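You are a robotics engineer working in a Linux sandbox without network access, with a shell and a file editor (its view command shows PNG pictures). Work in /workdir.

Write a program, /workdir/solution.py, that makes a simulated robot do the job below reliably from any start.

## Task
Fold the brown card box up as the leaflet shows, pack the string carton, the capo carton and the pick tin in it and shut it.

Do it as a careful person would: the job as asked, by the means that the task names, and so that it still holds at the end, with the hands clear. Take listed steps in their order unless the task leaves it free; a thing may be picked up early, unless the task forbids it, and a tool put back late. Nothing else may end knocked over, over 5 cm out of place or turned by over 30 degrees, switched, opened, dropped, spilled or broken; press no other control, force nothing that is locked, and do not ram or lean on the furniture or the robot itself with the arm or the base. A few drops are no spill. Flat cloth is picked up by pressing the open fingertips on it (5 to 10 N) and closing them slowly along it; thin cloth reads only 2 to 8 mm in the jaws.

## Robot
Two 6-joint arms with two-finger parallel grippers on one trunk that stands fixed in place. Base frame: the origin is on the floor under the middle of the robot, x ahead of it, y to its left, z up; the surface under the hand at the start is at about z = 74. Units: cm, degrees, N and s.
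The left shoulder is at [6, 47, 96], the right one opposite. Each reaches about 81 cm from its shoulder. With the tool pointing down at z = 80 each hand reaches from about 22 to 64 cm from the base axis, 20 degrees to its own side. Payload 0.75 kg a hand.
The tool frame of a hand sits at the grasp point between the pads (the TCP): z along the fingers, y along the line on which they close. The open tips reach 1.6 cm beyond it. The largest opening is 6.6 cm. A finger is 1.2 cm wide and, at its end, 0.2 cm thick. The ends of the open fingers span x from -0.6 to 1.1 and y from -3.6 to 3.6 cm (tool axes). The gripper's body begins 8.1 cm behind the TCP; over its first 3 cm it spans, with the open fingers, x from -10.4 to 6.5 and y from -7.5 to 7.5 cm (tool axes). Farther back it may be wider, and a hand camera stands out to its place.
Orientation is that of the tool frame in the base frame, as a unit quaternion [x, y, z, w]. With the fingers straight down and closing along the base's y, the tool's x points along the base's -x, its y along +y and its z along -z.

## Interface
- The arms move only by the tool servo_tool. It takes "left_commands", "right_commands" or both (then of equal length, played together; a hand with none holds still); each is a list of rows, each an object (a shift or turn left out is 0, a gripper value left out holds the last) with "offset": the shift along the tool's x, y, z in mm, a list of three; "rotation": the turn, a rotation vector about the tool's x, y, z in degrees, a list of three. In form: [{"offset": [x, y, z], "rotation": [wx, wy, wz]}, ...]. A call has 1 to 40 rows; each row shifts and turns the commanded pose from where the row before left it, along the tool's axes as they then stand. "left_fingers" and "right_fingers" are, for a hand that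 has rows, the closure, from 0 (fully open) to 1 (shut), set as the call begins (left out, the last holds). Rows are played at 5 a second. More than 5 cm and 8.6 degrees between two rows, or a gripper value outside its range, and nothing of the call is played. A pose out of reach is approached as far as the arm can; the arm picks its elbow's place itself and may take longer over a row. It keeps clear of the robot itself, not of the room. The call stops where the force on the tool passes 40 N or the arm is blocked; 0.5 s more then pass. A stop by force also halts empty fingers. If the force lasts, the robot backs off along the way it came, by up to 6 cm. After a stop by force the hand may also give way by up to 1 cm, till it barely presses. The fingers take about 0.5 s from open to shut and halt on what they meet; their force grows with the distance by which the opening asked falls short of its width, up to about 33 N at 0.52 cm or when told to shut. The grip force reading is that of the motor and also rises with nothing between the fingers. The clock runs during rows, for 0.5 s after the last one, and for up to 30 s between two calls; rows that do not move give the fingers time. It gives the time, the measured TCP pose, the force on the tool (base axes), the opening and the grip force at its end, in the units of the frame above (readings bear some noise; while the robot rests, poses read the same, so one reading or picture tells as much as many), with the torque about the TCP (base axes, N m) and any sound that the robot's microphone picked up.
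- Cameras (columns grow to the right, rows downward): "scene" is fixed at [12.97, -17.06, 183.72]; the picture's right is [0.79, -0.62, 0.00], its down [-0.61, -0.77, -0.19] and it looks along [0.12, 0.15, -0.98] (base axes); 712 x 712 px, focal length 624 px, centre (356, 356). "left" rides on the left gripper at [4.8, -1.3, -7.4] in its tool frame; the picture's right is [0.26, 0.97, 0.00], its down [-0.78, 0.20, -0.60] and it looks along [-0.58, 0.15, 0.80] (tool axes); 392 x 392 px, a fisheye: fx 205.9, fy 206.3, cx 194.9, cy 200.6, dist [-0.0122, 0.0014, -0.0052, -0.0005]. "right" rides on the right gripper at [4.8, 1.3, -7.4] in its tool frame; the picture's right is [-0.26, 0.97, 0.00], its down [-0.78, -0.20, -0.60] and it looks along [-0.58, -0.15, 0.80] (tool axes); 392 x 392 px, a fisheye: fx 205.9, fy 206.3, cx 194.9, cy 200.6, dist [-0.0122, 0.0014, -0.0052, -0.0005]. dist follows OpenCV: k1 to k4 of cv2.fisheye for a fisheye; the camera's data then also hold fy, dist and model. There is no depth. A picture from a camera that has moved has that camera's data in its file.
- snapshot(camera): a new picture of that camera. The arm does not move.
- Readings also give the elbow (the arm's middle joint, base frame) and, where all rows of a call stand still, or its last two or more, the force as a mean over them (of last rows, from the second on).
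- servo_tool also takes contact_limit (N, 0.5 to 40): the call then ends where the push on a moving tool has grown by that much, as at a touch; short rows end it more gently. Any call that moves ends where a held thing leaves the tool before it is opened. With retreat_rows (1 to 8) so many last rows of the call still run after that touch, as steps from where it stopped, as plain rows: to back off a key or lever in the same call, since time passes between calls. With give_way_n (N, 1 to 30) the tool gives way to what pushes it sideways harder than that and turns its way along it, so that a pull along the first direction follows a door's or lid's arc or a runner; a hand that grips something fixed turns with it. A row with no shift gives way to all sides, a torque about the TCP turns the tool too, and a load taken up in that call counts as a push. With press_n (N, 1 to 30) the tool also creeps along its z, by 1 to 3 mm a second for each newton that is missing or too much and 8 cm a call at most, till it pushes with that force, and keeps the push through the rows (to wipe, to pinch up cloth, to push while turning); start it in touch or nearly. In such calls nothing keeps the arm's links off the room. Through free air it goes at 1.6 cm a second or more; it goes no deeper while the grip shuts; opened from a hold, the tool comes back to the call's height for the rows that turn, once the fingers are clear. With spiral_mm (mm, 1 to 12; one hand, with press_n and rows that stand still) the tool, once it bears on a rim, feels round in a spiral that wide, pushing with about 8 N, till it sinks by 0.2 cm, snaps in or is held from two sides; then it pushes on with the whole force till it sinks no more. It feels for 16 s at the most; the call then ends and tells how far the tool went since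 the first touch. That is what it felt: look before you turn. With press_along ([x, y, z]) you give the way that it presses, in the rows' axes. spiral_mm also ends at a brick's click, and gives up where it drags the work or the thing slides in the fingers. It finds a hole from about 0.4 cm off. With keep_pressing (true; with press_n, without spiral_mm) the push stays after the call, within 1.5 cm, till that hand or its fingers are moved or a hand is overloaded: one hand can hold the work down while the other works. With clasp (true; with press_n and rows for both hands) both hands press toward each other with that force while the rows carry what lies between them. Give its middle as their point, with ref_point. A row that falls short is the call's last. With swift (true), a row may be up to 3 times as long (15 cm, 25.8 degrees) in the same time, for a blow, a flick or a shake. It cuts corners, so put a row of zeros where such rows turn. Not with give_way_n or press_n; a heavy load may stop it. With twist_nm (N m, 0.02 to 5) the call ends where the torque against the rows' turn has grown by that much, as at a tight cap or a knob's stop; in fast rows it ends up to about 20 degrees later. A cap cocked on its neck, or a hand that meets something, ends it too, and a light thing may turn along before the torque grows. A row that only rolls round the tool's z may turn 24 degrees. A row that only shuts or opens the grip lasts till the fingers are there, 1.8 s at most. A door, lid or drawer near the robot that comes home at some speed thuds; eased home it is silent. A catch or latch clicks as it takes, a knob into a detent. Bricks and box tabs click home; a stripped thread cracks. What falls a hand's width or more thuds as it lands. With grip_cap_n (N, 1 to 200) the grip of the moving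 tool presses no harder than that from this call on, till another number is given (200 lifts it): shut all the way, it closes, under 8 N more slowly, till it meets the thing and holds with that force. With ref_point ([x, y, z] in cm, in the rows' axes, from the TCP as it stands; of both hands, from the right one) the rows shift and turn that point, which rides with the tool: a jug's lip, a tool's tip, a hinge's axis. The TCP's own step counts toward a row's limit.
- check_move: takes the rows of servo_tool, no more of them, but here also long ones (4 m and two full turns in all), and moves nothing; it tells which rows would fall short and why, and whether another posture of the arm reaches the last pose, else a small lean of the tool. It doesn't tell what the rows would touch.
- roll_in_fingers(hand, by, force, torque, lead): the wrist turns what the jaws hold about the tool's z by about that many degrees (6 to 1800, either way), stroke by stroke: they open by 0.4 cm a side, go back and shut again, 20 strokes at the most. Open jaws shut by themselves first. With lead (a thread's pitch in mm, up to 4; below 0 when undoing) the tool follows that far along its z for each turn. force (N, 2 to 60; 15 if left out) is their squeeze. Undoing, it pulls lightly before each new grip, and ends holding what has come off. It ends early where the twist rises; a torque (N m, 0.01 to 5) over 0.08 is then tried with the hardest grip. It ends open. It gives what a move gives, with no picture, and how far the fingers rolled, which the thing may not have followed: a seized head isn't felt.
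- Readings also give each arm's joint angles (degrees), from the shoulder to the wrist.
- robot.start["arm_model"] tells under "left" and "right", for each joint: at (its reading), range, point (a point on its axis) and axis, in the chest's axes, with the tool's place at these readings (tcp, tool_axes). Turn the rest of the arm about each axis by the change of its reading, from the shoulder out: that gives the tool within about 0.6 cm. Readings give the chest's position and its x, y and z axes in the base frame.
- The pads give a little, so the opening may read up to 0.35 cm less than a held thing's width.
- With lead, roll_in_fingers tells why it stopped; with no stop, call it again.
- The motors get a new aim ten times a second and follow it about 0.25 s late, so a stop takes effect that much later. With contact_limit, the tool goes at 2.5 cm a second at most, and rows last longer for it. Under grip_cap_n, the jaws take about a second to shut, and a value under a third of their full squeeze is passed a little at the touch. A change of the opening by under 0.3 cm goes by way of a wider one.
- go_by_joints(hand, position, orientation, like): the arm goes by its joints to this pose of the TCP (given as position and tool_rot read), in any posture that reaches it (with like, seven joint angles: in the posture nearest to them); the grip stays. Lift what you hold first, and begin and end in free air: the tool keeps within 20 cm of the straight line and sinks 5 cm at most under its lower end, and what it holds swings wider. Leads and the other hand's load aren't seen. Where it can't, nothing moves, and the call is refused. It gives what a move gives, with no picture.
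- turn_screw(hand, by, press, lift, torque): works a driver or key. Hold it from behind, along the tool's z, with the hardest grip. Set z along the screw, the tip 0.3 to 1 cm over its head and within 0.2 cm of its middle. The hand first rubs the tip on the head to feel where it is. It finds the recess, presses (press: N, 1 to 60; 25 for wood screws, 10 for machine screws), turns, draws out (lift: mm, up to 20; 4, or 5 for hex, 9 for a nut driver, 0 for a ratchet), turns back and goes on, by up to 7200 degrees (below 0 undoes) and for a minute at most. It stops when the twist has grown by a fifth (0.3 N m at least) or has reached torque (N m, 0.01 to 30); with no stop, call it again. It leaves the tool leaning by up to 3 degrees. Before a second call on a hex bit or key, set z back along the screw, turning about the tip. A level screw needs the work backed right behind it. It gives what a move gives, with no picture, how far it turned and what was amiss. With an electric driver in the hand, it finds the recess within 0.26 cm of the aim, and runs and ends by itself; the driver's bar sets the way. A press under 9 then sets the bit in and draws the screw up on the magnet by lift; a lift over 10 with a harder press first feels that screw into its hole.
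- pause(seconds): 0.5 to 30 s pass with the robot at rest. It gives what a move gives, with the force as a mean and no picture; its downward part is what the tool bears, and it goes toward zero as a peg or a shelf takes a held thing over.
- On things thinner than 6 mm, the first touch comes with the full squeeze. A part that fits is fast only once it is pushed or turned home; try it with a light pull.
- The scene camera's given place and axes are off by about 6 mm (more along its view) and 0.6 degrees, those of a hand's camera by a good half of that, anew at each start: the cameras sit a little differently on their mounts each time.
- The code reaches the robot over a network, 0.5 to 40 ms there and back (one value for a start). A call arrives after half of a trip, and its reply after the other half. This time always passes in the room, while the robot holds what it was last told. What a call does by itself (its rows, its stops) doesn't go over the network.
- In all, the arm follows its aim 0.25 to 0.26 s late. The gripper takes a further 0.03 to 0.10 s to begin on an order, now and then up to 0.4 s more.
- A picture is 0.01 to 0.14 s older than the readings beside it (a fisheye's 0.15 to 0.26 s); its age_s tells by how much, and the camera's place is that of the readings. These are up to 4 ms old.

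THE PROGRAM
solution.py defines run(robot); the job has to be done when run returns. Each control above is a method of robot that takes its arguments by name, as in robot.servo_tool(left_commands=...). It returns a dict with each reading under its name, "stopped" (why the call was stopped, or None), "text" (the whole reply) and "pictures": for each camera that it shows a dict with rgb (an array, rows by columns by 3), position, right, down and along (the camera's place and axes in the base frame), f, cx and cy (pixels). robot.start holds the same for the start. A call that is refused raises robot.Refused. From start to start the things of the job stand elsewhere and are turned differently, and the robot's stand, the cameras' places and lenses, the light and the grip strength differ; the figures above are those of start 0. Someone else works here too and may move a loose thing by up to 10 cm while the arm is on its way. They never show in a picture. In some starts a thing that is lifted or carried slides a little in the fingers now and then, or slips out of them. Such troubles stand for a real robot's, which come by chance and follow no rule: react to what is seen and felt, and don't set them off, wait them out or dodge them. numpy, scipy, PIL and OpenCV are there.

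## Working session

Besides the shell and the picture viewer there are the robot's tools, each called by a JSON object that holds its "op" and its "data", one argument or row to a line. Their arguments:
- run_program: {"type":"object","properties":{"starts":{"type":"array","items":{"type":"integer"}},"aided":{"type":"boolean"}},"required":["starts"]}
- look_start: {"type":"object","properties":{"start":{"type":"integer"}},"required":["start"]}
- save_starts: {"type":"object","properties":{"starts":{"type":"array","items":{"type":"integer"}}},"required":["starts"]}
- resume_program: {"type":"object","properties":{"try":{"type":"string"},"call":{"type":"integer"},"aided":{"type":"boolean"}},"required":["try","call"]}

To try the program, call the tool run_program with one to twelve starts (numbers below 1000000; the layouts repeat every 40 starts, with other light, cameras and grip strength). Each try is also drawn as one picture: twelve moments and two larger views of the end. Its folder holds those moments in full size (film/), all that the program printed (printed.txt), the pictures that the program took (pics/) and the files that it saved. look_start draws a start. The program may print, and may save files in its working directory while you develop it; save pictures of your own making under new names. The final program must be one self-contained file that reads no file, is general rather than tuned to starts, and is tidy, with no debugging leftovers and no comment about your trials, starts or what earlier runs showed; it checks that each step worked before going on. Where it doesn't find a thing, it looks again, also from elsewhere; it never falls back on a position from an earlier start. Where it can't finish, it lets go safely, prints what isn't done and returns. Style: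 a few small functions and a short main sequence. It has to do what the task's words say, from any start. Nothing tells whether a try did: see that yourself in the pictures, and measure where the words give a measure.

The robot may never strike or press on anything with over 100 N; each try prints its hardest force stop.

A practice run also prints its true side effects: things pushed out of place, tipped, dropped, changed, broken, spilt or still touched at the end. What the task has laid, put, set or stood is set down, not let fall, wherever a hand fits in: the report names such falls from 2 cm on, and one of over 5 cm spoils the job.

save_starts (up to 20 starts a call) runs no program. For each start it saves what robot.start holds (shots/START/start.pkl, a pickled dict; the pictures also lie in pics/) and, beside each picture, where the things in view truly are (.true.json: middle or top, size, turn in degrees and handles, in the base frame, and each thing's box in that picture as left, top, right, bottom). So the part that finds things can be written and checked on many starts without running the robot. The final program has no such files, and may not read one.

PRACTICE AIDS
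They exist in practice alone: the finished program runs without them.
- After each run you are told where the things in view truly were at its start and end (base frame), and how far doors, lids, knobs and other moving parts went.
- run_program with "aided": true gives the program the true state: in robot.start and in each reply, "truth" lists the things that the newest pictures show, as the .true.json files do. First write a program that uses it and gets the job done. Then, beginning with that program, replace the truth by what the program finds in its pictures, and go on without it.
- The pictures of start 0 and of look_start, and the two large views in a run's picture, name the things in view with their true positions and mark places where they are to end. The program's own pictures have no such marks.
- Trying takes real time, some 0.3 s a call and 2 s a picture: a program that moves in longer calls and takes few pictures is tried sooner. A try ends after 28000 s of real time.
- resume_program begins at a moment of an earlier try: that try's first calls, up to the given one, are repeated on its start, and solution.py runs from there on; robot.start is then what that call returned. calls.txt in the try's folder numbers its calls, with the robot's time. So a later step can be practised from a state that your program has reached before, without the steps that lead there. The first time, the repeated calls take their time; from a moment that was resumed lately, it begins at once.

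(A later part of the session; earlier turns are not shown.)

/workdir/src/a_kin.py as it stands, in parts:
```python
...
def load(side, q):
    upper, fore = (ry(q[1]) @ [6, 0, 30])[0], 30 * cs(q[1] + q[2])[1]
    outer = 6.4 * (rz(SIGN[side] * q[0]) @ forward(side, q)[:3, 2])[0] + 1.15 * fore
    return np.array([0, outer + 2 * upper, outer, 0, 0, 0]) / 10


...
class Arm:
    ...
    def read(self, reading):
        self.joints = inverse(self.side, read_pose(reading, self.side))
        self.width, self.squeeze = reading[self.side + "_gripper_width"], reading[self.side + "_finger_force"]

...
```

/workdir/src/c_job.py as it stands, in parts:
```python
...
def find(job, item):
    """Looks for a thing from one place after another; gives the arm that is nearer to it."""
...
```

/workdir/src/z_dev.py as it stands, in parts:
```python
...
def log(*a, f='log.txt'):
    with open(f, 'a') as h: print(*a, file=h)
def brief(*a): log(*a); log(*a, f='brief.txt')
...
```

{"op": "run_program", "data": {
  "starts": [63,48,46,47,49,50,51,52,57,53],
  "aided": true
}}

```text
start 63: the program ran to its end; ended at 1368 s after 644 calls; force stops 0; side effects: none; picture: runs/073_start63/film.png
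truly, at the start (base frame, cm): brown card box middle [45.5, 8.5, 74.1], turned 155.0 degrees; string carton middle [52.8, -41.9, 74.8], turned 162.0 degrees; brown card box inside top [45.4, 8.4, 74.3], turned 155.0 degrees; capo carton middle [53.7, -24.2, 74.8], turned 53.0 degrees; pick tin middle [70.0, 39.7, 74.8], turned 73.0 degrees; brown card box lid flap middle [31.8, -20.9, 74.1], turned to 0.0 degrees (shut 90.0, open 0.0); brown card box lid middle [36.2, -11.5, 74.1], turned to 0.0 degrees (shut 90.0, open 0.0); brown card box left lid wing middle [46.2, -16.6, 74.1], turned to 0.0 degrees (shut 90.0, open 0.0); brown card box right side middle [34.4, 13.7, 74.1], turned to 0.0 degrees (shut 90.0, open 0.0); brown card box right lid wing middle [25.8, -7.1, 74.1], turned to 0.0 degrees (shut 90.0, open 0.0); brown card box back wall middle [40.7, -1.7, 74.1], turned to -0.0 degrees (shut 90.0, open 0.0); brown card box right back ear middle [29.6, 3.5, 74.1], turned to 0.0 degrees (shut 90.0, open 0.0); brown card box left back ear middle [51.9, -6.9, 74.1], turned to 0.0 degrees (shut 90.0, open 0.0); brown card box right front ear middle [39.1, 23.9, 74.1], turned to -0.0 degrees (shut 90.0, open 0.0); brown card box front wall middle [50.3, 18.8, 74.1], turned to -0.0 degrees (shut 90.0, open 0.0); brown card box wall top middle [51.6, 21.5, 74.1], turned to -0.0 degrees (shut 90.0, open 0.0)
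truly, at the end (base frame, cm): brown card box middle [38.7, 2.5, 74.1], turned -172.0 degrees; brown card box inside top [38.7, 2.4, 74.3], turned -172.0 degrees; brown card box wall top middle [37.6, 10.8, 79.5], turned to 78.4 degrees (shut 90.0, open 0.0); brown card box front wall middle [37.5, 11.1, 76.8], turned to 89.6 degrees (shut 90.0, open 0.0); brown card box inner wall middle [37.6, 10.4, 77.0], turned to 100.7 degrees (shut 90.0, open 0.0); brown card box lid flap middle [37.7, 10.0, 77.1], turned to 87.0 degrees (shut 90.0, open 0.0); brown card box right back ear middle [33.1, -6.6, 76.8], turned to 89.9 degrees (shut 90.0, open 0.0); brown card box back wall middle [39.9, -6.2, 76.8], turned to 87.7 degrees (shut 90.0, open 0.0); brown card box lid middle [38.8, 1.8, 79.4], turned to 92.7 degrees (shut 90.0, open 0.0); brown card box right lid wing middle [29.6, 0.9, 77.3], turned to 90.7 degrees (shut 90.0, open 0.0); brown card box right side middle [29.1, 1.2, 76.8], turned to 89.6 degrees (shut 90.0, open 0.0); brown card box left side middle [48.3, 3.8, 76.8], turned to 89.5 degrees (shut 90.0, open 0.0)
truly, parts that move: brown card box lid flap turns from 90 (shut) to 0 (open) degrees: 0 at the start, 0 to 124.6 on the way, 87 at the end; brown card box lid turns from 90 (shut) to 0 (open) degrees: 0 at the start, -1 to 92.7 on the way, 92.7 at the end; brown card box left lid wing turns from 90 (shut) to 0 (open) degrees: 0 at the start, 0 to 163 on the way, 95.1 at the end; brown card box right side turns from 90 (shut) to 0 (open) degrees: 0 at the start, -0.3 to 151.4 on the way, 89.6 at the end; brown card box right lid wing turns from 90 (shut) to 0 (open) degrees: 0 at the start, 0 to 160.9 on the way, 90.7 at the end; brown card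 box back wall turns from 90 (shut) to 0 (open) degrees: -0 at the start, -1.7 to 90.6 on the way, 87.7 at the end; brown card box right back ear turns from 90 (shut) to 0 (open) degrees: 0 at the start, -46.4 to 155.8 on the way, 89.9 at the end; brown card box left back ear turns from 90 (shut) to 0 (open) degrees: 0 at the start, -21.3 to 153 on the way, 89.5 at the end

start 48: the program ran to its end; ended at 1346 s after 630 calls; force stops 1, the hardest at 40 N; side effects: none; picture: runs/073_start48/film.png
truly, at the start (base frame, cm): brown card box middle [29.5, 12.8, 74.1], turned -164.0 degrees; string carton middle [48.1, -27.6, 74.8], turned -93.0 degrees; brown card box inside top [29.6, 12.6, 74.3], turned -164.0 degrees; capo carton middle [59.0, -16.0, 74.8], turned 81.0 degrees; pick tin middle [30.6, 43.7, 74.8], turned 113.0 degrees; brown card box left side middle [41.3, 16.2, 74.1], turned to 0.0 degrees (shut 90.0, open 0.0); brown card box left front ear middle [38.2, 27.0, 74.1], turned to -0.0 degrees (shut 90.0, open 0.0); brown card box front wall middle [26.3, 23.7, 74.1], turned to -0.0 degrees (shut 90.0, open 0.0); brown card box wall top middle [25.5, 26.5, 74.1], turned to -0.0 degrees (shut 90.0, open 0.0); brown card box right lid wing middle [25.0, -11.9, 74.1], turned to 0.0 degrees (shut 90.0, open 0.0); brown card box inner wall middle [24.7, 29.3, 74.1], turned to -0.0 degrees (shut 90.0, open 0.0); brown card box lid middle [35.7, -8.5, 74.1], turned to 0.0 degrees (shut 90.0, open 0.0); brown card box right back ear middle [20.9, -1.5, 74.1], turned to 0.0 degrees (shut 90.0, open 0.0); brown card box left back ear middle [44.5, 5.4, 74.1], turned to 0.0 degrees (shut 90.0, open 0.0); brown card box back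 wall middle [32.7, 1.9, 74.1], turned to -0.0 degrees (shut 90.0, open 0.0); leaflet middle [64.8, 14.5, 87.3], turned -96.0 degrees
truly, at the end (base frame, cm): brown card box middle [38.0, 1.5, 74.1], turned -174.0 degrees; brown card box inside top [38.0, 1.3, 74.3], turned -174.0 degrees; brown card box wall top middle [37.1, 9.8, 79.5], turned to 84.8 degrees (shut 90.0, open 0.0); brown card box front wall middle [37.1, 10.1, 76.8], turned to 89.5 degrees (shut 90.0, open 0.0); brown card box inner wall middle [37.2, 9.4, 76.9], turned to 94.4 degrees (shut 90.0, open 0.0); brown card box lid flap middle [37.2, 9.0, 77.0], turned to 86.7 degrees (shut 90.0, open 0.0); brown card box right back ear middle [32.2, -7.5, 76.7], turned to 90.0 degrees (shut 90.0, open 0.0); brown card box back wall middle [38.9, -7.2, 76.8], turned to 87.7 degrees (shut 90.0, open 0.0); brown card box lid middle [38.1, 0.8, 79.3], turned to 93.1 degrees (shut 90.0, open 0.0); brown card box right lid wing middle [28.9, 0.2, 77.3], turned to 91.2 degrees (shut 90.0, open 0.0); brown card box right side middle [28.4, 0.5, 76.8], turned to 91.3 degrees (shut 90.0, open 0.0); brown card box left side middle [47.6, 2.5, 76.8], turned to 89.6 degrees (shut 90.0, open 0.0); leaflet middle [64.8, 14.5, 87.3], turned -96.0 degrees
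truly, parts that move: brown card box left side turns from 90 (shut) to 0 (open) degrees: 0 at the start, 0 to 145.2 on the way, 89.6 at the end; brown card box left front ear turns from 90 (shut) to 0 (open) degrees: -0 at the start, -24.5 to 152.3 on the way, 90.8 at the end; brown card box front wall turns from 90 (shut) to 0 (open) degrees: -0 at the start, -2.3 to 90.6 on the way, 89.5 at the end; brown card box wall top turns from 90 (shut) to 0 (open) degrees: -0 at the start, -0.3 to 88.5 on the way, 84.8 at the end; brown card box right lid wing turns from 90 (shut) to 0 (open) degrees: 0 at the start, 0 to 163 on the way, 91.2 at the end; brown card box inner wall turns from 90 (shut) to 0 (open) degrees: -0 at the start, -0.1 to 128.5 on the way, 94.4 at the end; brown card box lid turns from 90 (shut) to 0 (open) degrees: 0 at the start, -1 to 93.1 on the way, 93.1 at the end; brown card box right back ear turns from 90 (shut) to 0 (open) degrees: 0 at the start, -68 to 155.5 on the way, 90 at the end

start 46: the program ran to its end; ended at 1269 s after 592 calls; force stops 0; side effects: none; picture: runs/073_start46/film.png
truly, at the start (base frame, cm): brown card box middle [31.7, -3.2, 74.1], turned 163.0 degrees; string carton middle [36.9, -52.9, 74.8], turned -68.0 degrees; brown card box inside top [31.6, -3.4, 74.3], turned 163.0 degrees; capo carton middle [46.2, -34.5, 74.8], turned -98.0 degrees; pick tin middle [25.7, 21.6, 74.8], turned 95.0 degrees; brown card box front wall middle [34.9, 7.7, 74.1], turned to -0.0 degrees (shut 90.0, open 0.0); brown card box wall top middle [35.7, 10.5, 74.1], turned to -0.0 degrees (shut 90.0, open 0.0); brown card box inner wall middle [36.6, 13.3, 74.1], turned to -0.0 degrees (shut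 90.0, open 0.0); brown card box left front ear middle [46.7, 4.1, 74.1], turned to -0.0 degrees (shut 90.0, open 0.0); brown card box left side middle [43.5, -6.7, 74.1], turned to 0.0 degrees (shut 90.0, open 0.0); brown card box right front ear middle [23.1, 11.1, 74.1], turned to -0.0 degrees (shut 90.0, open 0.0); brown card box right side middle [19.9, 0.3, 74.1], turned to 0.0 degrees (shut 90.0, open 0.0); brown card box back wall middle [28.4, -14.1, 74.1], turned to -0.0 degrees (shut 90.0, open 0.0); brown card box left back ear middle [40.2, -17.5, 74.1], turned to 0.0 degrees (shut 90.0, open 0.0); leaflet middle [63.5, -5.7, 87.3], turned -97.0 degrees; brown card box left lid wing middle [36.0, -27.9, 74.1], turned to 0.0 degrees (shut 90.0, open 0.0)
truly, at the end (base frame, cm): brown card box middle [38.4, 2.4, 74.1], turned -174.0 degrees; brown card box inside top [38.4, 2.2, 74.3], turned -174.0 degrees; brown card box wall top middle [37.5, 10.7, 79.5], turned to 78.4 degrees (shut 90.0, open 0.0); brown card box front wall middle [37.5, 11.0, 76.8], turned to 89.6 degrees (shut 90.0, open 0.0); brown card box inner wall middle [37.6, 10.3, 77.0], turned to 100.7 degrees (shut 90.0, open 0.0); brown card box lid flap middle [37.6, 9.9, 77.1], turned to 86.9 degrees (shut 90.0, open 0.0); brown card box right back ear middle [32.5, -6.6, 76.8], turned to 89.5 degrees (shut 90.0, open 0.0); brown card box back wall middle [39.3, -6.3, 76.8], turned to 87.7 degrees (shut 90.0, open 0.0); brown card box lid middle [38.5, 1.7, 79.4], turned to 92.9 degrees (shut 90.0, open 0.0); brown card box right lid wing middle [29.3, 1.1, 77.3], turned to 90.7 degrees (shut 90.0, open 0.0); brown card box right side middle [28.8, 1.4, 76.8], turned to 89.6 degrees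 (shut 90.0, open 0.0); brown card box left side middle [48.0, 3.4, 76.8], turned to 89.5 degrees (shut 90.0, open 0.0); leaflet middle [63.5, -5.7, 87.3], turned -97.0 degrees
truly, parts that move: brown card box front wall turns from 90 (shut) to 0 (open) degrees: -0 at the start, -0.3 to 90.6 on the way, 89.6 at the end; brown card box wall top turns from 90 (shut) to 0 (open) degrees: -0 at the start, -0.4 to 80.7 on the way, 78.4 at the end; brown card box inner wall turns from 90 (shut) to 0 (open) degrees: -0 at the start, -0 to 129.7 on the way, 100.7 at the end; brown card box left front ear turns from 90 (shut) to 0 (open) degrees: -0 at the start, -27.9 to 150.3 on the way, 89.6 at the end; brown card box left side turns from 90 (shut) to 0 (open) degrees: 0 at the start, 0 to 146.9 on the way, 89.5 at the end; brown card box right front ear turns from 90 (shut) to 0 (open) degrees: -0 at the start, -53.2 to 151.8 on the way, 89.6 at the end; brown card box right side turns from 90 (shut) to 0 (open) degrees: 0 at the start, 0 to 153 on the way, 89.6 at the end; brown card box back wall turns from 90 (shut) to 0 (open) degrees: -0 at the start, -1.7 to 90.5 on the way, 87.7 at the end

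start 47: the program ran to its end; ended at 1359 s after 641 calls; force stops 0; side effects: none; picture: runs/073_start47/film.png
truly, at the start (base frame, cm): brown card box middle [36.5, 3.8, 74.1], turned 170.0 degrees; string carton middle [35.2, -39.5, 74.8], turned 84.0 degrees; brown card box inside top [36.5, 3.7, 74.3], turned 170.0 degrees; capo carton middle [53.0, -31.2, 74.8], turned 44.0 degrees; pick tin middle [37.0, 47.1, 74.8], turned -154.0 degrees; brown card box lid middle [32.7, -18.0, 74.1], turned to 0.0 degrees (shut 90.0, open 0.0); brown card box back wall middle [34.6, -7.3, 74.1], turned to -0.0 degrees (shut 90.0, open 0.0); brown card box front wall middle [38.5, 15.0, 74.1], turned to -0.0 degrees (shut 90.0, open 0.0); brown card box right lid wing middle [21.5, -16.4, 74.1], turned to 0.0 degrees (shut 90.0, open 0.0); brown card box wall top middle [39.0, 17.9, 74.1], turned to -0.0 degrees (shut 90.0, open 0.0); brown card box right front ear middle [26.3, 17.0, 74.1], turned to -0.0 degrees (shut 90.0, open 0.0); brown card box left lid wing middle [43.7, -20.3, 74.1], turned to 0.0 degrees (shut 90.0, open 0.0); brown card box inner wall middle [39.5, 20.8, 74.1], turned to -0.0 degrees (shut 90.0, open 0.0); brown card box right back ear middle [22.4, -5.1, 74.1], turned to 0.0 degrees (shut 90.0, open 0.0); brown card box lid flap middle [30.9, -28.2, 74.1], turned to 0.0 degrees (shut 90.0, open 0.0); brown card box right side middle [24.4, 5.9, 74.1], turned to -0.0 degrees (shut 90.0, open 0.0)
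truly, at the end (base frame, cm): brown card box middle [39.2, 2.3, 74.1], turned -175.0 degrees; brown card box inside top [39.2, 2.1, 74.3], turned -175.0 degrees; brown card box wall top middle [38.4, 10.6, 79.5], turned to 78.8 degrees (shut 90.0, open 0.0); brown card box front wall middle [38.3, 10.9, 76.8], turned to 89.6 degrees (shut 90.0, open 0.0); brown card box inner wall middle [38.4, 10.2, 77.0], turned to 100.3 degrees (shut 90.0, open 0.0); brown card box lid flap middle [38.4, 9.8, 76.8], turned to 86.0 degrees (shut 90.0, open 0.0); brown card box right back ear middle [33.3, -6.6, 76.8], turned to 90.1 degrees (shut 90.0, open 0.0); brown card box back wall middle [40.0, -6.4, 76.8], turned to 87.7 degrees (shut 90.0, open 0.0); brown card box lid middle [39.2, 1.6, 79.2], turned to 93.8 degrees (shut 90.0, open 0.0); brown card box right side middle [29.5, 1.4, 76.8], turned to 89.6 degrees (shut 90.0, open 0.0); brown card box right lid wing middle [30.1, 1.0, 77.2], turned to 91.0 degrees (shut 90.0, open 0.0); brown card box left side middle [48.8, 3.2, 76.8], turned to 89.6 degrees (shut 90.0, open 0.0)
truly, parts that move: brown card box lid turns from 90 (shut) to 0 (open) degrees: 0 at the start, -1 to 93.8 on the way, 93.8 at the end; brown card box back wall turns from 90 (shut) to 0 (open) degrees: -0 at the start, -1.7 to 90.5 on the way, 87.7 at the end; brown card box front wall turns from 90 (shut) to 0 (open) degrees: -0 at the start, -0.6 to 90.6 on the way, 89.6 at the end; brown card box right lid wing turns from 90 (shut) to 0 (open) degrees: 0 at the start, 0 to 164.1 on the way, 91 at the end; brown card box wall top turns from 90 (shut) to 0 (open) degrees: -0 at the start, -1 to 81.6 on the way, 78.8 at the end; brown card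 box right front ear turns from 90 (shut) to 0 (open) degrees: -0 at the start, -46.2 to 151.8 on the way, 89.6 at the end; brown card box left lid wing turns from 90 (shut) to 0 (open) degrees: 0 at the start, 0 to 162.9 on the way, 93.1 at the end; brown card box inner wall turns from 90 (shut) to 0 (open) degrees: -0 at the start, -0.2 to 129.3 on the way, 100.3 at the end

start 49: the program ran to its end; ended at 1253 s after 560 calls; force stops 0; side effects: none; picture: runs/073_start49/film.png
truly, at the start (base frame, cm): brown card box middle [39.1, 4.2, 74.1], turned 165.0 degrees; string carton middle [38.8, -42.3, 74.8], turned 120.0 degrees; brown card box inside top [39.0, 4.1, 74.3], turned 165.0 degrees; capo carton middle [50.7, -30.0, 74.8], turned 107.0 degrees; pick tin middle [46.1, 31.6, 74.8], turned 162.0 degrees; brown card box right side middle [27.2, 7.3, 74.1], turned to 0.0 degrees (shut 90.0, open 0.0); brown card box right front ear middle [30.0, 18.2, 74.1], turned to -0.0 degrees (shut 90.0, open 0.0); brown card box front wall middle [41.9, 15.2, 74.1], turned to -0.0 degrees (shut 90.0, open 0.0); brown card box wall top middle [42.7, 18.1, 74.1], turned to -0.0 degrees (shut 90.0, open 0.0); brown card box inner wall middle [43.4, 20.9, 74.1], turned to -0.0 degrees (shut 90.0, open 0.0); brown card box lid flap middle [30.9, -27.2, 74.1], turned to 0.0 degrees (shut 90.0, open 0.0); brown card box left lid wing middle [44.3, -20.4, 74.1], turned to 0.0 degrees (shut 90.0, open 0.0); brown card box lid middle [33.5, -17.2, 74.1], turned to 0.0 degrees (shut 90.0, open 0.0); brown card box right back ear middle [24.3, -3.6, 74.1], turned to 0.0 degrees (shut 90.0, open 0.0); brown card box back wall middle [36.2,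 -6.7, 74.1], turned to -0.0 degrees (shut 90.0, open 0.0); brown card box left side middle [51.0, 1.1, 74.1], turned to 0.0 degrees (shut 90.0, open 0.0)
truly, at the end (base frame, cm): brown card box middle [38.5, 1.1, 74.1], turned -175.0 degrees; brown card box inside top [38.5, 0.9, 74.3], turned -175.0 degrees; brown card box wall top middle [37.8, 9.4, 79.5], turned to 79.2 degrees (shut 90.0, open 0.0); brown card box front wall middle [37.7, 9.7, 76.8], turned to 89.6 degrees (shut 90.0, open 0.0); brown card box inner wall middle [37.8, 9.0, 77.0], turned to 99.9 degrees (shut 90.0, open 0.0); brown card box right back ear middle [32.6, -7.8, 76.8], turned to 89.9 degrees (shut 90.0, open 0.0); brown card box lid flap middle [37.8, 8.6, 76.9], turned to 86.3 degrees (shut 90.0, open 0.0); brown card box back wall middle [39.3, -7.7, 76.8], turned to 87.7 degrees (shut 90.0, open 0.0); brown card box lid middle [38.6, 0.4, 79.3], turned to 93.6 degrees (shut 90.0, open 0.0); brown card box right lid wing middle [29.4, -0.2, 77.2], turned to 90.0 degrees (shut 90.0, open 0.0); brown card box right side middle [28.9, 0.2, 76.8], turned to 89.7 degrees (shut 90.0, open 0.0); brown card box left side middle [48.1, 1.9, 76.8], turned to 89.7 degrees (shut 90.0, open 0.0)
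truly, parts that move: brown card box right side turns from 90 (shut) to 0 (open) degrees: 0 at the start, 0 to 150.7 on the way, 89.7 at the end; brown card box right front ear turns from 90 (shut) to 0 (open) degrees: -0 at the start, -43.7 to 152.2 on the way, 89.6 at the end; brown card box front wall turns from 90 (shut) to 0 (open) degrees: -0 at the start, -0.8 to 90.5 on the way, 89.6 at the end; brown card box wall top turns from 90 (shut) to 0 (open) degrees: -0 at the start, -1.1 to 81.7 on the way, 79.2 at the end; brown card box inner wall turns from 90 (shut) to 0 (open) degrees: -0 at the start, -0.2 to 130.6 on the way, 99.9 at the end; brown card box lid flap turns from 90 (shut) to 0 (open) degrees: 0 at the start, 0 to 122.2 on the way, 86.3 at the end; brown card box left lid wing turns from 90 (shut) to 0 (open) degrees: 0 at the start, 0 to 161.8 on the way, 95.4 at the end; brown card box lid turns from 90 (shut) to 0 (open) degrees: 0 at the start, -0.6 to 93.9 on the way, 93.6 at the end

start 50: the program ran to its end; ended at 1363 s after 641 calls; force stops 0; side effects: none; picture: runs/073_start50/film.png
truly, at the start (base frame, cm): brown card box middle [34.1, 17.4, 74.1], turned 179.0 degrees; string carton middle [37.7, -40.8, 74.8], turned -39.0 degrees; brown card box inside top [34.1, 17.3, 74.3], turned 179.0 degrees; capo carton middle [44.6, -22.3, 74.8], turned 28.0 degrees; pick tin middle [24.9, 45.1, 74.8], turned 32.0 degrees; brown card box front wall middle [34.3, 28.8, 74.1], turned to -0.0 degrees (shut 90.0, open 0.0); brown card box left side middle [46.4, 17.2, 74.1], turned to 0.0 degrees (shut 90.0, open 0.0); brown card box wall top middle [34.4, 31.8, 74.1], turned to -0.0 degrees (shut 90.0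, open 0.0); brown card box right lid wing middle [22.5, -4.8, 74.1], turned to 0.0 degrees (shut 90.0, open 0.0); brown card box lid middle [33.7, -4.7, 74.1], turned to 0.0 degrees (shut 90.0, open 0.0); brown card box left front ear middle [46.6, 28.5, 74.1], turned to -0.0 degrees (shut 90.0, open 0.0); brown card box back wall middle [33.9, 6.1, 74.1], turned to -0.0 degrees (shut 90.0, open 0.0); brown card box lid flap middle [33.5, -15.0, 74.1], turned to 0.0 degrees (shut 90.0, open 0.0); brown card box right side middle [21.8, 17.7, 74.1], turned to 0.0 degrees (shut 90.0, open 0.0); brown card box inner wall middle [34.4, 34.7, 74.1], turned to -0.0 degrees (shut 90.0, open 0.0); brown card box left back ear middle [46.2, 6.0, 74.1], turned to 0.0 degrees (shut 90.0, open 0.0)
truly, at the end (base frame, cm): brown card box middle [38.0, 1.5, 74.1], turned -175.0 degrees; brown card box inside top [38.0, 1.3, 74.3], turned -175.0 degrees; brown card box wall top middle [37.2, 9.8, 79.5], turned to 79.4 degrees (shut 90.0, open 0.0); brown card box front wall middle [37.2, 10.1, 76.8], turned to 89.6 degrees (shut 90.0, open 0.0); brown card box inner wall middle [37.2, 9.4, 77.0], turned to 99.7 degrees (shut 90.0, open 0.0); brown card box right back ear middle [32.1, -7.4, 76.8], turned to 89.6 degrees (shut 90.0, open 0.0); brown card box back wall middle [38.8, -7.2, 76.8], turned to 87.7 degrees (shut 90.0, open 0.0); brown card box lid middle [38.0, 0.8, 79.2], turned to 94.1 degrees (shut 90.0, open 0.0); brown card box right lid wing middle [28.9, 0.2, 77.1], turned to 90.6 degrees (shut 90.0, open 0.0); brown card box right side middle [28.3, 0.6, 76.8], turned to 89.7 degrees (shut 90.0, open 0.0); brown card box left side middle [47.6, 2.4, 76.8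], turned to 89.7 degrees (shut 90.0, open 0.0)
truly, parts that move: brown card box front wall turns from 90 (shut) to 0 (open) degrees: -0 at the start, -1.8 to 90.6 on the way, 89.6 at the end; brown card box left side turns from 90 (shut) to 0 (open) degrees: 0 at the start, 0 to 144.4 on the way, 89.7 at the end; brown card box wall top turns from 90 (shut) to 0 (open) degrees: -0 at the start, -9.5 to 82.1 on the way, 79.4 at the end; brown card box right lid wing turns from 90 (shut) to 0 (open) degrees: 0 at the start, 0 to 162.6 on the way, 90.6 at the end; brown card box lid turns from 90 (shut) to 0 (open) degrees: 0 at the start, -1 to 94.5 on the way, 94.1 at the end; brown card box left front ear turns from 90 (shut) to 0 (open) degrees: -0 at the start, -22.2 to 151.5 on the way, 89.6 at the end; brown card box back wall turns from 90 (shut) to 0 (open) degrees: -0 at the start, -1.7 to 90.6 on the way, 87.7 at the end; brown card box lid flap turns from 90 (shut) to 0 (open) degrees: 0 at the start, 0 to 122.2 on the way, 85.7 at the end

start 51: the program ran to its end; ended at 1436 s after 694 calls; force stops 0; side effects: none; picture: runs/073_start51/film.png
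truly, at the start (base frame, cm): brown card box middle [42.5, 4.8, 74.1], turned 179.0 degrees; string carton middle [41.0, -37.5, 74.8], turned -4.0 degrees; brown card box inside top [42.5, 4.6, 74.3], turned 179.0 degrees; capo carton middle [52.6, -52.4, 74.8], turned -153.0 degrees; pick tin middle [36.6, 37.0, 74.8], turned 78.0 degrees; brown card box right lid wing middle [30.8, -17.5, 74.1], turned to 0.0 degrees (shut 90.0, open 0.0); brown card box right side middle [30.2, 5.0, 74.1], turned to 0.0 degrees (shut 90.0, open 0.0); brown card box lid flap middle [41.9, -27.7, 74.1], turned to 0.0 degrees (shut 90.0, open 0.0); brown card box lid middle [42.1, -17.3, 74.1], turned to 0.0 degrees (shut 90.0, open 0.0); brown card box right front ear middle [30.4, 16.3, 74.1], turned to -0.0 degrees (shut 90.0, open 0.0); brown card box front wall middle [42.7, 16.1, 74.1], turned to -0.0 degrees (shut 90.0, open 0.0); brown card box wall top middle [42.8, 19.1, 74.1], turned to -0.0 degrees (shut 90.0, open 0.0); brown card box right back ear middle [30.0, -6.2, 74.1], turned to 0.0 degrees (shut 90.0, open 0.0); brown card box inner wall middle [42.8, 22.0, 74.1], turned to -0.0 degrees (shut 90.0, open 0.0); brown card box back wall middle [42.3, -6.5, 74.1], turned to -0.0 degrees (shut 90.0, open 0.0); brown card box left lid wing middle [53.3, -17.9, 74.1], turned to 0.0 degrees (shut 90.0, open 0.0)
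truly, at the end (base frame, cm): brown card box middle [37.5, 1.2, 74.1], turned -176.0 degrees; brown card box inside top [37.5, 1.1, 74.3], turned -176.0 degrees; brown card box wall top middle [36.9, 9.5, 79.5], turned to 77.5 degrees (shut 90.0, open 0.0); brown card box front wall middle [36.9, 9.9, 76.8], turned to 89.6 degrees (shut 90.0, open 0.0); brown card box inner wall middle [36.9, 9.2, 77.0], turned to 101.6 degrees (shut 90.0, open 0.0); brown card box right back ear middle [31.4, -7.6, 76.8], turned to 89.9 degrees (shut 90.0, open 0.0); brown card box lid flap middle [37.0, 8.7, 76.8], turned to 86.1 degrees (shut 90.0, open 0.0); brown card box back wall middle [38.1, -7.5, 76.8], turned to 87.7 degrees (shut 90.0, open 0.0); brown card box lid middle [37.6, 0.5, 79.2], turned to 93.7 degrees (shut 90.0, open 0.0); brown card box right side middle [27.9, 0.5, 76.8], turned to 89.7 degrees (shut 90.0, open 0.0); brown card box right lid wing middle [28.4, 0.1, 77.2], turned to 90.9 degrees (shut 90.0, open 0.0); brown card box left side middle [47.2, 1.9, 76.8], turned to 89.7 degrees (shut 90.0, open 0.0)
truly, parts that move: brown card box right lid wing turns from 90 (shut) to 0 (open) degrees: 0 at the start, 0 to 164 on the way, 90.9 at the end; brown card box right side turns from 90 (shut) to 0 (open) degrees: 0 at the start, 0 to 150.6 on the way, 89.7 at the end; brown card box lid flap turns from 90 (shut) to 0 (open) degrees: 0 at the start, 0 to 128 on the way, 86.1 at the end; brown card box lid turns from 90 (shut) to 0 (open) degrees: 0 at the start, -0.9 to 94.4 on the way, 93.7 at the end; brown card box right front ear turns from 90 (shut) to 0 (open) degrees: -0 at the start, -43.7 to 151.7 on the way, 89.6 at the end; brown card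 box front wall turns from 90 (shut) to 0 (open) degrees: -0 at the start, -1.2 to 90.5 on the way, 89.6 at the end; brown card box wall top turns from 90 (shut) to 0 (open) degrees: -0 at the start, -1.1 to 80.6 on the way, 77.5 at the end; brown card box right back ear turns from 90 (shut) to 0 (open) degrees: 0 at the start, -43.7 to 155.9 on the way, 89.9 at the end

start 52: the program ran to its end; ended at 1267 s after 588 calls; force stops 0; side effects: none; picture: runs/073_start52/film.png
truly, at the start (base frame, cm): brown card box middle [31.1, 0.7, 74.1], turned -145.0 degrees; string carton middle [29.4, -37.2, 74.8], turned -26.0 degrees; brown card box inside top [31.2, 0.6, 74.3], turned -145.0 degrees; capo carton middle [44.6, -49.7, 74.8], turned 178.0 degrees; pick tin middle [32.0, 29.3, 74.8], turned -16.0 degrees; brown card box back wall middle [37.6, -8.6, 74.1], turned to -0.0 degrees (shut 90.0, open 0.0); brown card box left side middle [41.3, 7.7, 74.1], turned to 0.0 degrees (shut 90.0, open 0.0); brown card box left back ear middle [47.6, -1.6, 74.1], turned to 0.0 degrees (shut 90.0, open 0.0); brown card box front wall middle [24.7, 10.0, 74.1], turned to -0.0 degrees (shut 90.0, open 0.0); brown card box right side middle [21.0, -6.3, 74.1], turned to 0.0 degrees (shut 90.0, open 0.0); brown card box left front ear middle [34.9, 16.9, 74.1], turned to -0.0 degrees (shut 90.0, open 0.0); brown card box right back ear middle [27.4, -15.6, 74.1], turned to 0.0 degrees (shut 90.0, open 0.0); brown card box wall top middle [23.0, 12.5, 74.1], turned to -0.0 degrees (shut 90.0, open 0.0); brown card box lid middle [43.7, -17.5, 74.1], turned to 0.0 degrees (shut 90.0, open 0.0); brown card box inner wall middle [21.3, 14.9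, 74.1], turned to -0.0 degrees (shut 90.0, open 0.0); brown card box right front ear middle [14.6, 3.0, 74.1], turned to -0.0 degrees (shut 90.0, open 0.0)
truly, at the end (base frame, cm): brown card box middle [37.8, 2.0, 74.1], turned -174.0 degrees; brown card box inside top [37.9, 1.8, 74.3], turned -174.0 degrees; brown card box wall top middle [37.0, 10.3, 79.5], turned to 78.3 degrees (shut 90.0, open 0.0); brown card box front wall middle [37.0, 10.6, 76.8], turned to 89.6 degrees (shut 90.0, open 0.0); brown card box inner wall middle [37.1, 9.9, 77.0], turned to 100.8 degrees (shut 90.0, open 0.0); brown card box right back ear middle [31.9, -7.0, 76.8], turned to 90.4 degrees (shut 90.0, open 0.0); brown card box back wall middle [38.7, -6.8, 76.8], turned to 87.8 degrees (shut 90.0, open 0.0); brown card box lid middle [37.9, 1.3, 79.2], turned to 94.1 degrees (shut 90.0, open 0.0); brown card box right side middle [28.2, 1.0, 76.8], turned to 89.7 degrees (shut 90.0, open 0.0); brown card box right lid wing middle [28.7, 0.6, 77.1], turned to 90.5 degrees (shut 90.0, open 0.0); brown card box left side middle [47.5, 2.9, 76.8], turned to 89.7 degrees (shut 90.0, open 0.0)
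truly, parts that move: brown card box back wall turns from 90 (shut) to 0 (open) degrees: -0 at the start, -1.6 to 90.6 on the way, 87.8 at the end; brown card box left side turns from 90 (shut) to 0 (open) degrees: 0 at the start, 0 to 148.3 on the way, 89.7 at the end; brown card box left back ear turns from 90 (shut) to 0 (open) degrees: 0 at the start, -33.2 to 156 on the way, 90.2 at the end; brown card box front wall turns from 90 (shut) to 0 (open) degrees: -0 at the start, -1.8 to 90.5 on the way, 89.6 at the end; brown card box right side turns from 90 (shut) to 0 (open) degrees: 0 at the start, 0 to 152.5 on the way, 89.7 at the end; brown card box left front ear turns from 90 (shut) to 0 (open) degrees: -0 at the start, -33.3 to 152.3 on the way, 90 at the end; brown card box right back ear turns from 90 (shut) to 0 (open) degrees: 0 at the start, -50.3 to 156 on the way, 90.4 at the end; brown card box wall top turns from 90 (shut) to 0 (open) degrees: -0 at the start, -0.7 to 81.6 on the way, 78.3 at the end

start 57: the program ran to its end; ended at 1271 s after 587 calls; force stops 0; side effects: none; picture: runs/073_start57/film.png
truly, at the start (base frame, cm): brown card box middle [32.7, -3.0, 74.1], turned 166.0 degrees; string carton middle [30.4, -46.6, 74.8], turned -138.0 degrees; brown card box inside top [32.7, -3.2, 74.3], turned 166.0 degrees; capo carton middle [49.8, -31.0, 74.8], turned -31.0 degrees; pick tin middle [29.3, 28.6, 74.8], turned -76.0 degrees; brown card box left lid wing middle [38.3, -27.5, 74.1], turned to 0.0 degrees (shut 90.0, open 0.0); brown card box front wall middle [35.5, 8.0, 74.1], turned to -0.0 degrees (shut 90.0, open 0.0); brown card box wall top middle [36.2, 10.9, 74.1], turned to -0.0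 degrees (shut 90.0, open 0.0); brown card box inner wall middle [36.9, 13.7, 74.1], turned to -0.0 degrees (shut 90.0, open 0.0); brown card box left front ear middle [47.4, 4.9, 74.1], turned to -0.0 degrees (shut 90.0, open 0.0); brown card box left side middle [44.7, -6.0, 74.1], turned to 0.0 degrees (shut 90.0, open 0.0); brown card box right front ear middle [23.5, 10.9, 74.1], turned to -0.0 degrees (shut 90.0, open 0.0); brown card box right side middle [20.8, -0.1, 74.1], turned to 0.0 degrees (shut 90.0, open 0.0); brown card box lid flap middle [24.9, -34.5, 74.1], turned to 0.0 degrees (shut 90.0, open 0.0); brown card box left back ear middle [42.0, -16.9, 74.1], turned to 0.0 degrees (shut 90.0, open 0.0); brown card box lid middle [27.4, -24.5, 74.1], turned to 0.0 degrees (shut 90.0, open 0.0)
truly, at the end (base frame, cm): brown card box middle [37.4, 1.1, 74.1], turned -175.0 degrees; brown card box inside top [37.5, 0.9, 74.3], turned -175.0 degrees; brown card box wall top middle [36.7, 9.4, 79.5], turned to 77.6 degrees (shut 90.0, open 0.0); brown card box right back ear middle [31.6, -7.9, 76.8], turned to 89.5 degrees (shut 90.0, open 0.0); brown card box front wall middle [36.6, 9.7, 76.8], turned to 89.6 degrees (shut 90.0, open 0.0); brown card box inner wall middle [36.7, 9.0, 77.0], turned to 101.5 degrees (shut 90.0, open 0.0); brown card box back wall middle [38.3, -7.7, 76.8], turned to 87.7 degrees (shut 90.0, open 0.0); brown card box lid middle [37.5, 0.4, 79.2], turned to 94.2 degrees (shut 90.0, open 0.0); brown card box right lid wing middle [28.3, -0.2, 77.1], turned to 90.1 degrees (shut 90.0, open 0.0); brown card box right side middle [27.9, 0.2, 76.8], turned to 90.5 degrees (shut 90.0, open 0.0); brown card box left side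 middle [47.1, 2.0, 76.8], turned to 89.7 degrees (shut 90.0, open 0.0); leaflet middle [64.4, 4.6, 87.3], turned -91.0 degrees
truly, parts that move: brown card box left lid wing turns from 90 (shut) to 0 (open) degrees: 0 at the start, 0 to 163.8 on the way, 92.9 at the end; brown card box front wall turns from 90 (shut) to 0 (open) degrees: -0 at the start, -1.1 to 90.6 on the way, 89.6 at the end; brown card box wall top turns from 90 (shut) to 0 (open) degrees: -0 at the start, -1.2 to 80.5 on the way, 77.6 at the end; brown card box inner wall turns from 90 (shut) to 0 (open) degrees: -0 at the start, -0.2 to 132.8 on the way, 101.5 at the end; brown card box left front ear turns from 90 (shut) to 0 (open) degrees: -0 at the start, -33.4 to 149.5 on the way, 89.6 at the end; brown card box left side turns from 90 (shut) to 0 (open) degrees: 0 at the start, 0 to 148.3 on the way, 89.7 at the end; brown card box right front ear turns from 90 (shut) to 0 (open) degrees: -0 at the start, -56.1 to 151.8 on the way, 89.6 at the end; brown card box right side turns from 90 (shut) to 0 (open) degrees: 0 at the start, 0 to 154 on the way, 90.5 at the end

start 53: the program ran to its end; ended at 1208 s after 552 calls; force stops 0; side effects: none; picture: runs/073_start53/film.png
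truly, at the start (base frame, cm): brown card box middle [33.8, 1.0, 74.1], turned 178.0 degrees; string carton middle [34.3, -49.1, 74.8], turned 157.0 degrees; brown card box inside top [33.8, 0.8, 74.3], turned 178.0 degrees; capo carton middle [60.5, -40.9, 74.8], turned -138.0 degrees; pick tin middle [40.4, 28.0, 74.8], turned 102.0 degrees; brown card box lid flap middle [32.4, -31.5, 74.1], turned to 0.0 degrees (shut 90.0, open 0.0); brown card box lid middle [32.8, -21.1, 74.1], turned to 0.0 degrees (shut 90.0, open 0.0); brown card box left lid wing middle [44.1, -22.0, 74.1], turned to 0.0 degrees (shut 90.0, open 0.0); brown card box front wall middle [34.3, 12.3, 74.1], turned to -0.0 degrees (shut 90.0, open 0.0); brown card box wall top middle [34.4, 15.3, 74.1], turned to -0.0 degrees (shut 90.0, open 0.0); brown card box right lid wing middle [21.6, -21.0, 74.1], turned to 0.0 degrees (shut 90.0, open 0.0); brown card box inner wall middle [34.6, 18.2, 74.1], turned to -0.0 degrees (shut 90.0, open 0.0); brown card box left side middle [46.1, 0.5, 74.1], turned to 0.0 degrees (shut 90.0, open 0.0); brown card box left front ear middle [46.6, 11.7, 74.1], turned to -0.0 degrees (shut 90.0, open 0.0); brown card box right side middle [21.5, 1.5, 74.1], turned to 0.0 degrees (shut 90.0, open 0.0); brown card box right front ear middle [22.0, 12.8, 74.1], turned to -0.0 degrees (shut 90.0, open 0.0)
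truly, at the end (base frame, cm): brown card box middle [38.2, 2.0, 74.1], turned -175.0 degrees; brown card box inside top [38.2, 1.8, 74.3], turned -175.0 degrees; brown card box wall top middle [37.4, 10.3, 79.5], turned to 78.7 degrees (shut 90.0, open 0.0); brown card box front wall middle [37.4, 10.6, 76.8], turned to 89.6 degrees (shut 90.0, open 0.0); brown card box inner wall middle [37.4, 9.9, 77.0], turned to 100.3 degrees (shut 90.0, open 0.0); brown card box lid flap middle [37.5, 9.5, 76.8], turned to 86.1 degrees (shut 90.0, open 0.0); brown card box right back ear middle [32.2, -6.9, 76.8], turned to 89.8 degrees (shut 90.0, open 0.0); brown card box back wall middle [39.0, -6.7, 76.8], turned to 87.7 degrees (shut 90.0, open 0.0); brown card box lid middle [38.2, 1.3, 79.2], turned to 93.7 degrees (shut 90.0, open 0.0); brown card box right side middle [28.5, 1.1, 76.8], turned to 89.7 degrees (shut 90.0, open 0.0); brown card box right lid wing middle [29.1, 0.8, 77.2], turned to 90.4 degrees (shut 90.0, open 0.0); brown card box left side middle [47.8, 2.9, 76.8], turned to 89.6 degrees (shut 90.0, open 0.0); leaflet middle [61.5, -4.8, 87.3], turned -92.0 degrees
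truly, parts that move: brown card box lid flap turns from 90 (shut) to 0 (open) degrees: 0 at the start, 0 to 123.2 on the way, 86.1 at the end; brown card box lid turns from 90 (shut) to 0 (open) degrees: 0 at the start, -0.6 to 93.7 on the way, 93.7 at the end; brown card box left lid wing turns from 90 (shut) to 0 (open) degrees: 0 at the start, -0.5 to 166.7 on the way, 94.3 at the end; brown card box front wall turns from 90 (shut) to 0 (open) degrees: -0 at the start, -0.3 to 90.5 on the way, 89.6 at the end; brown card box wall top turns from 90 (shut) to 0 (open) degrees: -0 at the start, -0.3 to 81.3 on the way, 78.7 at the end; brown card box right lid wing turns from 90 (shut) to 0 (open) degrees: 0 at the start, 0 to 162.1 on the way, 90.4 at the end; brown card box inner wall turns from 90 (shut) to 0 (open) degrees: -0 at the start, -0.2 to 128.7 on the way, 100.3 at the end; brown card box left side turns from 90 (shut) to 0 (open) degrees: 0 at the start, 0 to 147 on the way, 89.6 at the end
```

```bash
cd /workdir && cat > S <<'E'
#!/bin/bash
# S RUN: snags, clicks and where the things lay in the box
for d in runs/$1*; do echo "== $d clicks:$(grep -c click $d/brief.txt) $(python3 - $d <<'P'
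import sys,re,numpy as np
t=open(sys.argv[1]+'/log.txt').read();t=t[:t.find('--- 14')] if '--- 14' in t else t
b=re.findall(r'box\(([^)]*)\)',t)
if b:
    x,y,a,_=map(float,b[-1].split(','));c,s=np.cos(np.radians(a)),np.sin(np.radians(a))
    for k in('stri','capo','pick'):
        m=re.findall(k+r'\[(.*?)\]y(-?\d+)(t\d+)?',t)
        if m: p=np.array(m[-1][0].split(),float);print(f'{k}({c*(p[0]-x)+s*(p[1]-y):.1f},{-s*(p[0]-x)+c*(p[1]-y):.1f},{p[2]:.1f}){m[-1][2]}',end=' ')
P
)"; grep "SNAG\|UNFIN\|passed its\|refused" $d/brief.txt | cut -c1-200; done
E
chmod +x S; ./S 073; grep -h "^END" runs/073*/brief.txt | sed 's/ [nf][fb]e=[0-9]*//g'
```

```text
== runs/073_start46 clicks:1 stri(3.6,2.7,75.2)t1 capo(-3.5,3.2,75.2) pick(-2.5,-4.8,75.2) 
== runs/073_start47 clicks:1 stri(3.6,2.5,75.1) capo(-3.4,3.1,75.2) pick(-2.2,-4.4,75.1) 
== runs/073_start48 clicks:1 stri(3.6,2.5,75.2)t1 capo(-3.7,2.8,75.1) pick(-2.1,-5.0,75.1) 
  ! 77 stopped in row 20 (left hand): the force on the tool passed its limit at 40 N (the readings are from after the stop); the commanded pose is now the measured one
  SNAG 77 Snag('stopped in row 20 (left hand): the force on the tool passed its limit at 40 N (the readings are from after the stop); the commanded pose is now  ['fold_up:1044', 'shift_box:805', 'slid
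  SNAG 541 Snag("the pick tin isn't in the hand") ['pack:944', '__enter__:141', 'carrying:891']
== runs/073_start49 clicks:1 stri(3.6,2.8,75.2)t1 capo(-3.6,3.1,75.1) pick(-2.2,-4.1,75.2) 
== runs/073_start50 clicks:1 stri(3.5,2.5,75.1) capo(-3.9,2.6,75.2)t1 pick(-2.3,-4.7,75.2) 
  SNAG 284 Snag("the front wall isn't in the jaws") ['close_front:1228', 'roll_over_ears:1171', 'expect:32']
== runs/073_start51 clicks:1 stri(4.2,3.0,75.1) capo(-3.7,3.3,75.2) pick(-2.5,-4.5,75.1) 
  SNAG 58 Snag("the string carton isn't in the hand") ['make_room:925', '__enter__:141', 'carrying:891']
  SNAG 393 Snag("the far wing can't be lifted") ['fold_up:1048', 'prise:1009']
== runs/073_start52 clicks:1 stri(3.6,2.6,75.2)t1 capo(-3.7,3.1,75.1) pick(-2.2,-4.5,75.2) 
  SNAG 72 Snag("the box isn't seen") ['fold_up:1044', 'shift_box:805', 'slide_box:792']
== runs/073_start53 clicks:1 stri(3.5,2.6,75.1) capo(-3.7,3.0,75.1) pick(-2.3,-4.2,75.2)t1 
== runs/073_start57 clicks:1 stri(3.8,2.6,75.1) capo(-3.6,3.0,75.1) pick(-2.1,-4.3,75.1) 
== runs/073_start63 clicks:1 stri(3.4,2.8,75.2) capo(-3.7,3.0,75.3)t1 pick(-2.3,-4.9,75.1) 
  SNAG 390 Snag("the far wing can't be lifted") ['fold_up:1048', 'prise:1009']
END front=90 top=78 inner=101 fs=90 ns=90 back=88 fw=94 flap=87 lid=93 nw=91
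END lid=94 back=88 front=90 nw=91 top=79 fw=93 inner=100 flap=86 ns=90 fs=90
END fs=89 front=90 top=85 nw=91 inner=94 lid=93 back=88 ns=91 flap=87 fw=94
END ns=90 front=90 top=79 inner=100 flap=86 fw=95 lid=94 back=88 fs=90 nw=90
END front=90 fs=89 top=79 nw=91 lid=94 back=88 flap=86 ns=90 inner=100 fw=92
END nw=91 ns=90 flap=86 lid=94 front=90 top=78 inner=102 back=88 fw=94 fs=89
END back=88 fs=89 front=90 ns=90 top=78 lid=94 inner=101 nw=90 flap=86 fw=97
END flap=86 lid=94 fw=94 front=90 top=79 nw=90 inner=100 fs=90 ns=90 back=88
END fw=93 front=90 top=78 inner=102 fs=89 ns=90 flap=86 lid=94 back=88 nw=90
END flap=87 lid=93 fw=95 ns=90 nw=91 back=88 front=90 top=78 inner=101 fs=89
```

```bash
cd /workdir && python3 - <<'E'
import glob,json
out=[]
for s in range(40):
    for f in sorted(glob.glob(f'shots/{s}/**/*.true.json',recursive=True)):
        J=json.load(open(f));J=J if isinstance(J,list) else J.get('things',J)
        t=[t for t in J if t['name']=='leaflet']
        if t: out.append((t[0]['centre'][0],s,t[0]['centre'][1],t[0]['yaw']));break
print(' '.join('%d:(%.0f,%.0f,%.0f)'%(s,x,y,a) for x,s,y,a in sorted(out)))
E
./L 073_start48 2 | grep -B5 -m1 "passed its" | cut -c1-230; echo; ./L 073_start52 2 | grep -B6 -m1 "SNAG" | cut -c1-230; echo;  ./L 073_start50 6 | grep -B14 -m1 "SNAG" | cut -c1-200; ./L 073_start48 12 | grep -B6 -m1 "SNAG" | cut -c1-160
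```

```text
19:(61,8,-94) 13:(61,-5,-93) 30:(65,-12,-88)
71 LOOK shift_box:801 n=340 moved[ 0.03  0.01 -0.03] err[-0.15  0.24  0.97] cpu1.0 
72 slide_box:785 L[-5.92 -4.33 1.19] e[0.08 0.16 0.05] F[-2 1 3] w0.00/27 R[0.99 26.2  0.16] e[0.94 0.19 -1.] F[10 5 16] w0.00/11   box(29.6,12.9,196,0)
74 LOOK slide_box:786 n=222 moved[-0.03  0.05  0.11] err[-0.27  0.29  1.08] cpu1.4 
75 press:330 L[-5.8 -4.52 0.1] e[0.22 -0.08 -0.04] F[1 -2 14] w0.00/26 R[0.79 26.17 0.13] e[0.71 0.1 -0.02] F[6 4 27] w0.00/11   box(29.7,13.1,196,0)
76 press:333 L[-5.79 -4.52 0.1] e[0.01 0.01 0.] F[2 -5 16] w0.00/26 R[0.79 26.18 0.14] e[0.  0.01 0.01] F[-3 -1 24] w0.00/11  
  ! 77 stopped in row 20 (left hand): the force on the tool passed its limit at 40 N (the readings are from after the stop); the commanded pose is now the measured one

65 slide_box:785 L[-3.19 -4.3  0.97] e[-0.18 0.2 -0.16] F[0 2 3] w0.02/24 R[-0.27 26.42 1.1] e[-0.25 0.41 -0.04] F[-2 0 2] w0.01/26  
67 LOOK slide_box:786 n=193 moved[-0.04 -0.04  0.08] err[-0.06  0.06 -0.32] cpu1.5 
68 press:330 L[-3.23 -4.41 0.14] e[-0.17 0.09 -0.] F[-1 -1 12] w0.02/24 R[-0.12 26.44 0.22] e[-0.1  0.44 0.09] F[2 1 11] w0.01/26  
69 press:333 L[-3.24 -4.41 0.13] e[-0.01 0.01 -0.] F[-1 -9 15] w0.02/24 R[-0.13 26.44 0.21] e[-0.01 0.01 -0.01] F[7 -2 14] w0.01/26  
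70 drag:778 L[-9.47 -0.98 0.11] e[0.06 0.08 -0.02] F[5 -10 13] w0.02/24 R[12.79 20.78 0.08] e[-0.14 0.47 -0.14] F[-9 5 7] w0.01/25   box(33.4,2.1,188,0)
72 LOOK slide_box:792 n=166 moved[ 0.  0. -0.] err[  1.3   0.9 -14. ] cpu1.3 
  SNAG 72 Snag("the box isn't seen") ['fold_up:1044', 'shift_box:805', 'slide_box:792']

272 LOOK look_at_front:1157 n=406 moved[ 0.14  0.77 -0.25] err[0.43 0.45 0.04] front 26.9/24.2 top 4.3/1.4 inner 65.9/31.9 cpu3.8 
273 roll_over_ears:1163 L[-5.13 -18.71  1.27][-5.07 -16.16  5.57] e[-0.1 -0.  0.05] F[7 0 3] w5.00/1  front=20 inner=30
274 roll_over_ears:1164 L[-5.4 -9.76 4.01][-5.41 -7.15 8.44] e[-0.39 -0.62 -0.11] F[4 -7 -1] w5.14/4  front=70 top=-4 inner=20
  ! 275 stopped in row 3 (left hand): the held thing left the tool; the commanded pose is now the measured one
276 resume:274 R[-0.12 5.07 0.15] e[-0.17 -0.04 -0.04] F[-4 -3 12] w0.04/17  front=62 top=-1 inner=24 nfe=89 box(38.4,1.0,172,0)
276 roll_over_ears:1167 L[-5.9 -9.99 4.43][-5.92 -7.22 8.42] e[-0.05 -0.01 0.02] F[-1 -1 1] w4.86/1  
277 roll_over_ears:1167 L[-5.  -9.09 3.62][-5.07 -5.03 5.56] e[-0.04 -0.12 -0.37] F[3 -7 2] w4.50/2  front=67 top=1 box(38.3,0.9,172,0)
278 roll_over_ears:1167 L[-4.48 -8.71 2.76][-4.5 -4.59 3.53] e[0.48 0.32 -0.53] F[7 -8 2] w4.19/0  front=70
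279 roll_over_ears:1167 L[-4.51 -8.61 2.15][-4.53 -5.03 2.44] e[0.46 0.37 -0.44] F[8 -10  2] w3.59/1  front=73
280 roll_over_ears:1167 L[-4.54 -8.3  2.08][-4.53 -5.08 2.13] e[0.44 0.74 0.3] F[9 -9 10] w3.22/2  front=78 inner=26
281 roll_over_ears:1167 L[-4.65 -8.04 2.13][-4.63 -5.5  2.18] e[0.35 1.  0.66] F[-5 3 9] w2.54/3  front=80 top=-1 inner=21
282 roll_over_ears:1167 L[-4.7 -8.18 2.18][-4.69 -6.44 2.21] e[0.3 0.87 0.69] F[-7 3 5] w1.74/3  front=79 inner=19
283 roll_over_ears:1167 L[-4.72 -7.1  2.32] e[0.29 1.41 0.83] F[-1 2 2] w0.52/22  front=90 top=-10 inner=6
284 roll_over_ears:1169 L[-4.71 -7.1  2.32] e[0.3 1.41 0.83] F[-1 2 3] w0.52/22  
  SNAG 284 Snag("the front wall isn't in the jaws") ['close_front:1228', 'roll_over_ears:1171', 'expect:32']
536 pick:863 L[2.85 -47.53  8.37][3.62 -40.98  8.41] e[-0.08 -0.12 0.04] F[0 2 2] w6.59/0  
537 locate pick tin left True [30.03 44.08 74.88] 0 err [-0.57  0.38] 67
538 pick:865 L[2.7 -47.29  2.95][3.46 -40.74  2.99] e[-0.2  0.01 0.11] F[-1 0 3] w6.59/0   pick[37.2 41.6 74.8]y115
539 settle:327 L[2.96 -47.36  2.83][3.79 -40.82  2.8] e[0.08 -0.05 -0.05] F[1 -2 2] w6.59/0   pick[39.  41.  74.8]y115
540 pick:867 L[2.95 -47.34  0.33][3.76 -40.8  0.3] e[0.07 -0.02 -0.05] F[-1 -2 3] w6.59/0  
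541 pick:869 L[3.54 -44.06  0.14] e[0.25 -0.02 -0.23] F[-2 1 1] w0.01/9  
  SNAG 541 Snag("the pick tin isn't in the hand") ['pack:944', '__enter__:141', 'carrying:891']
```

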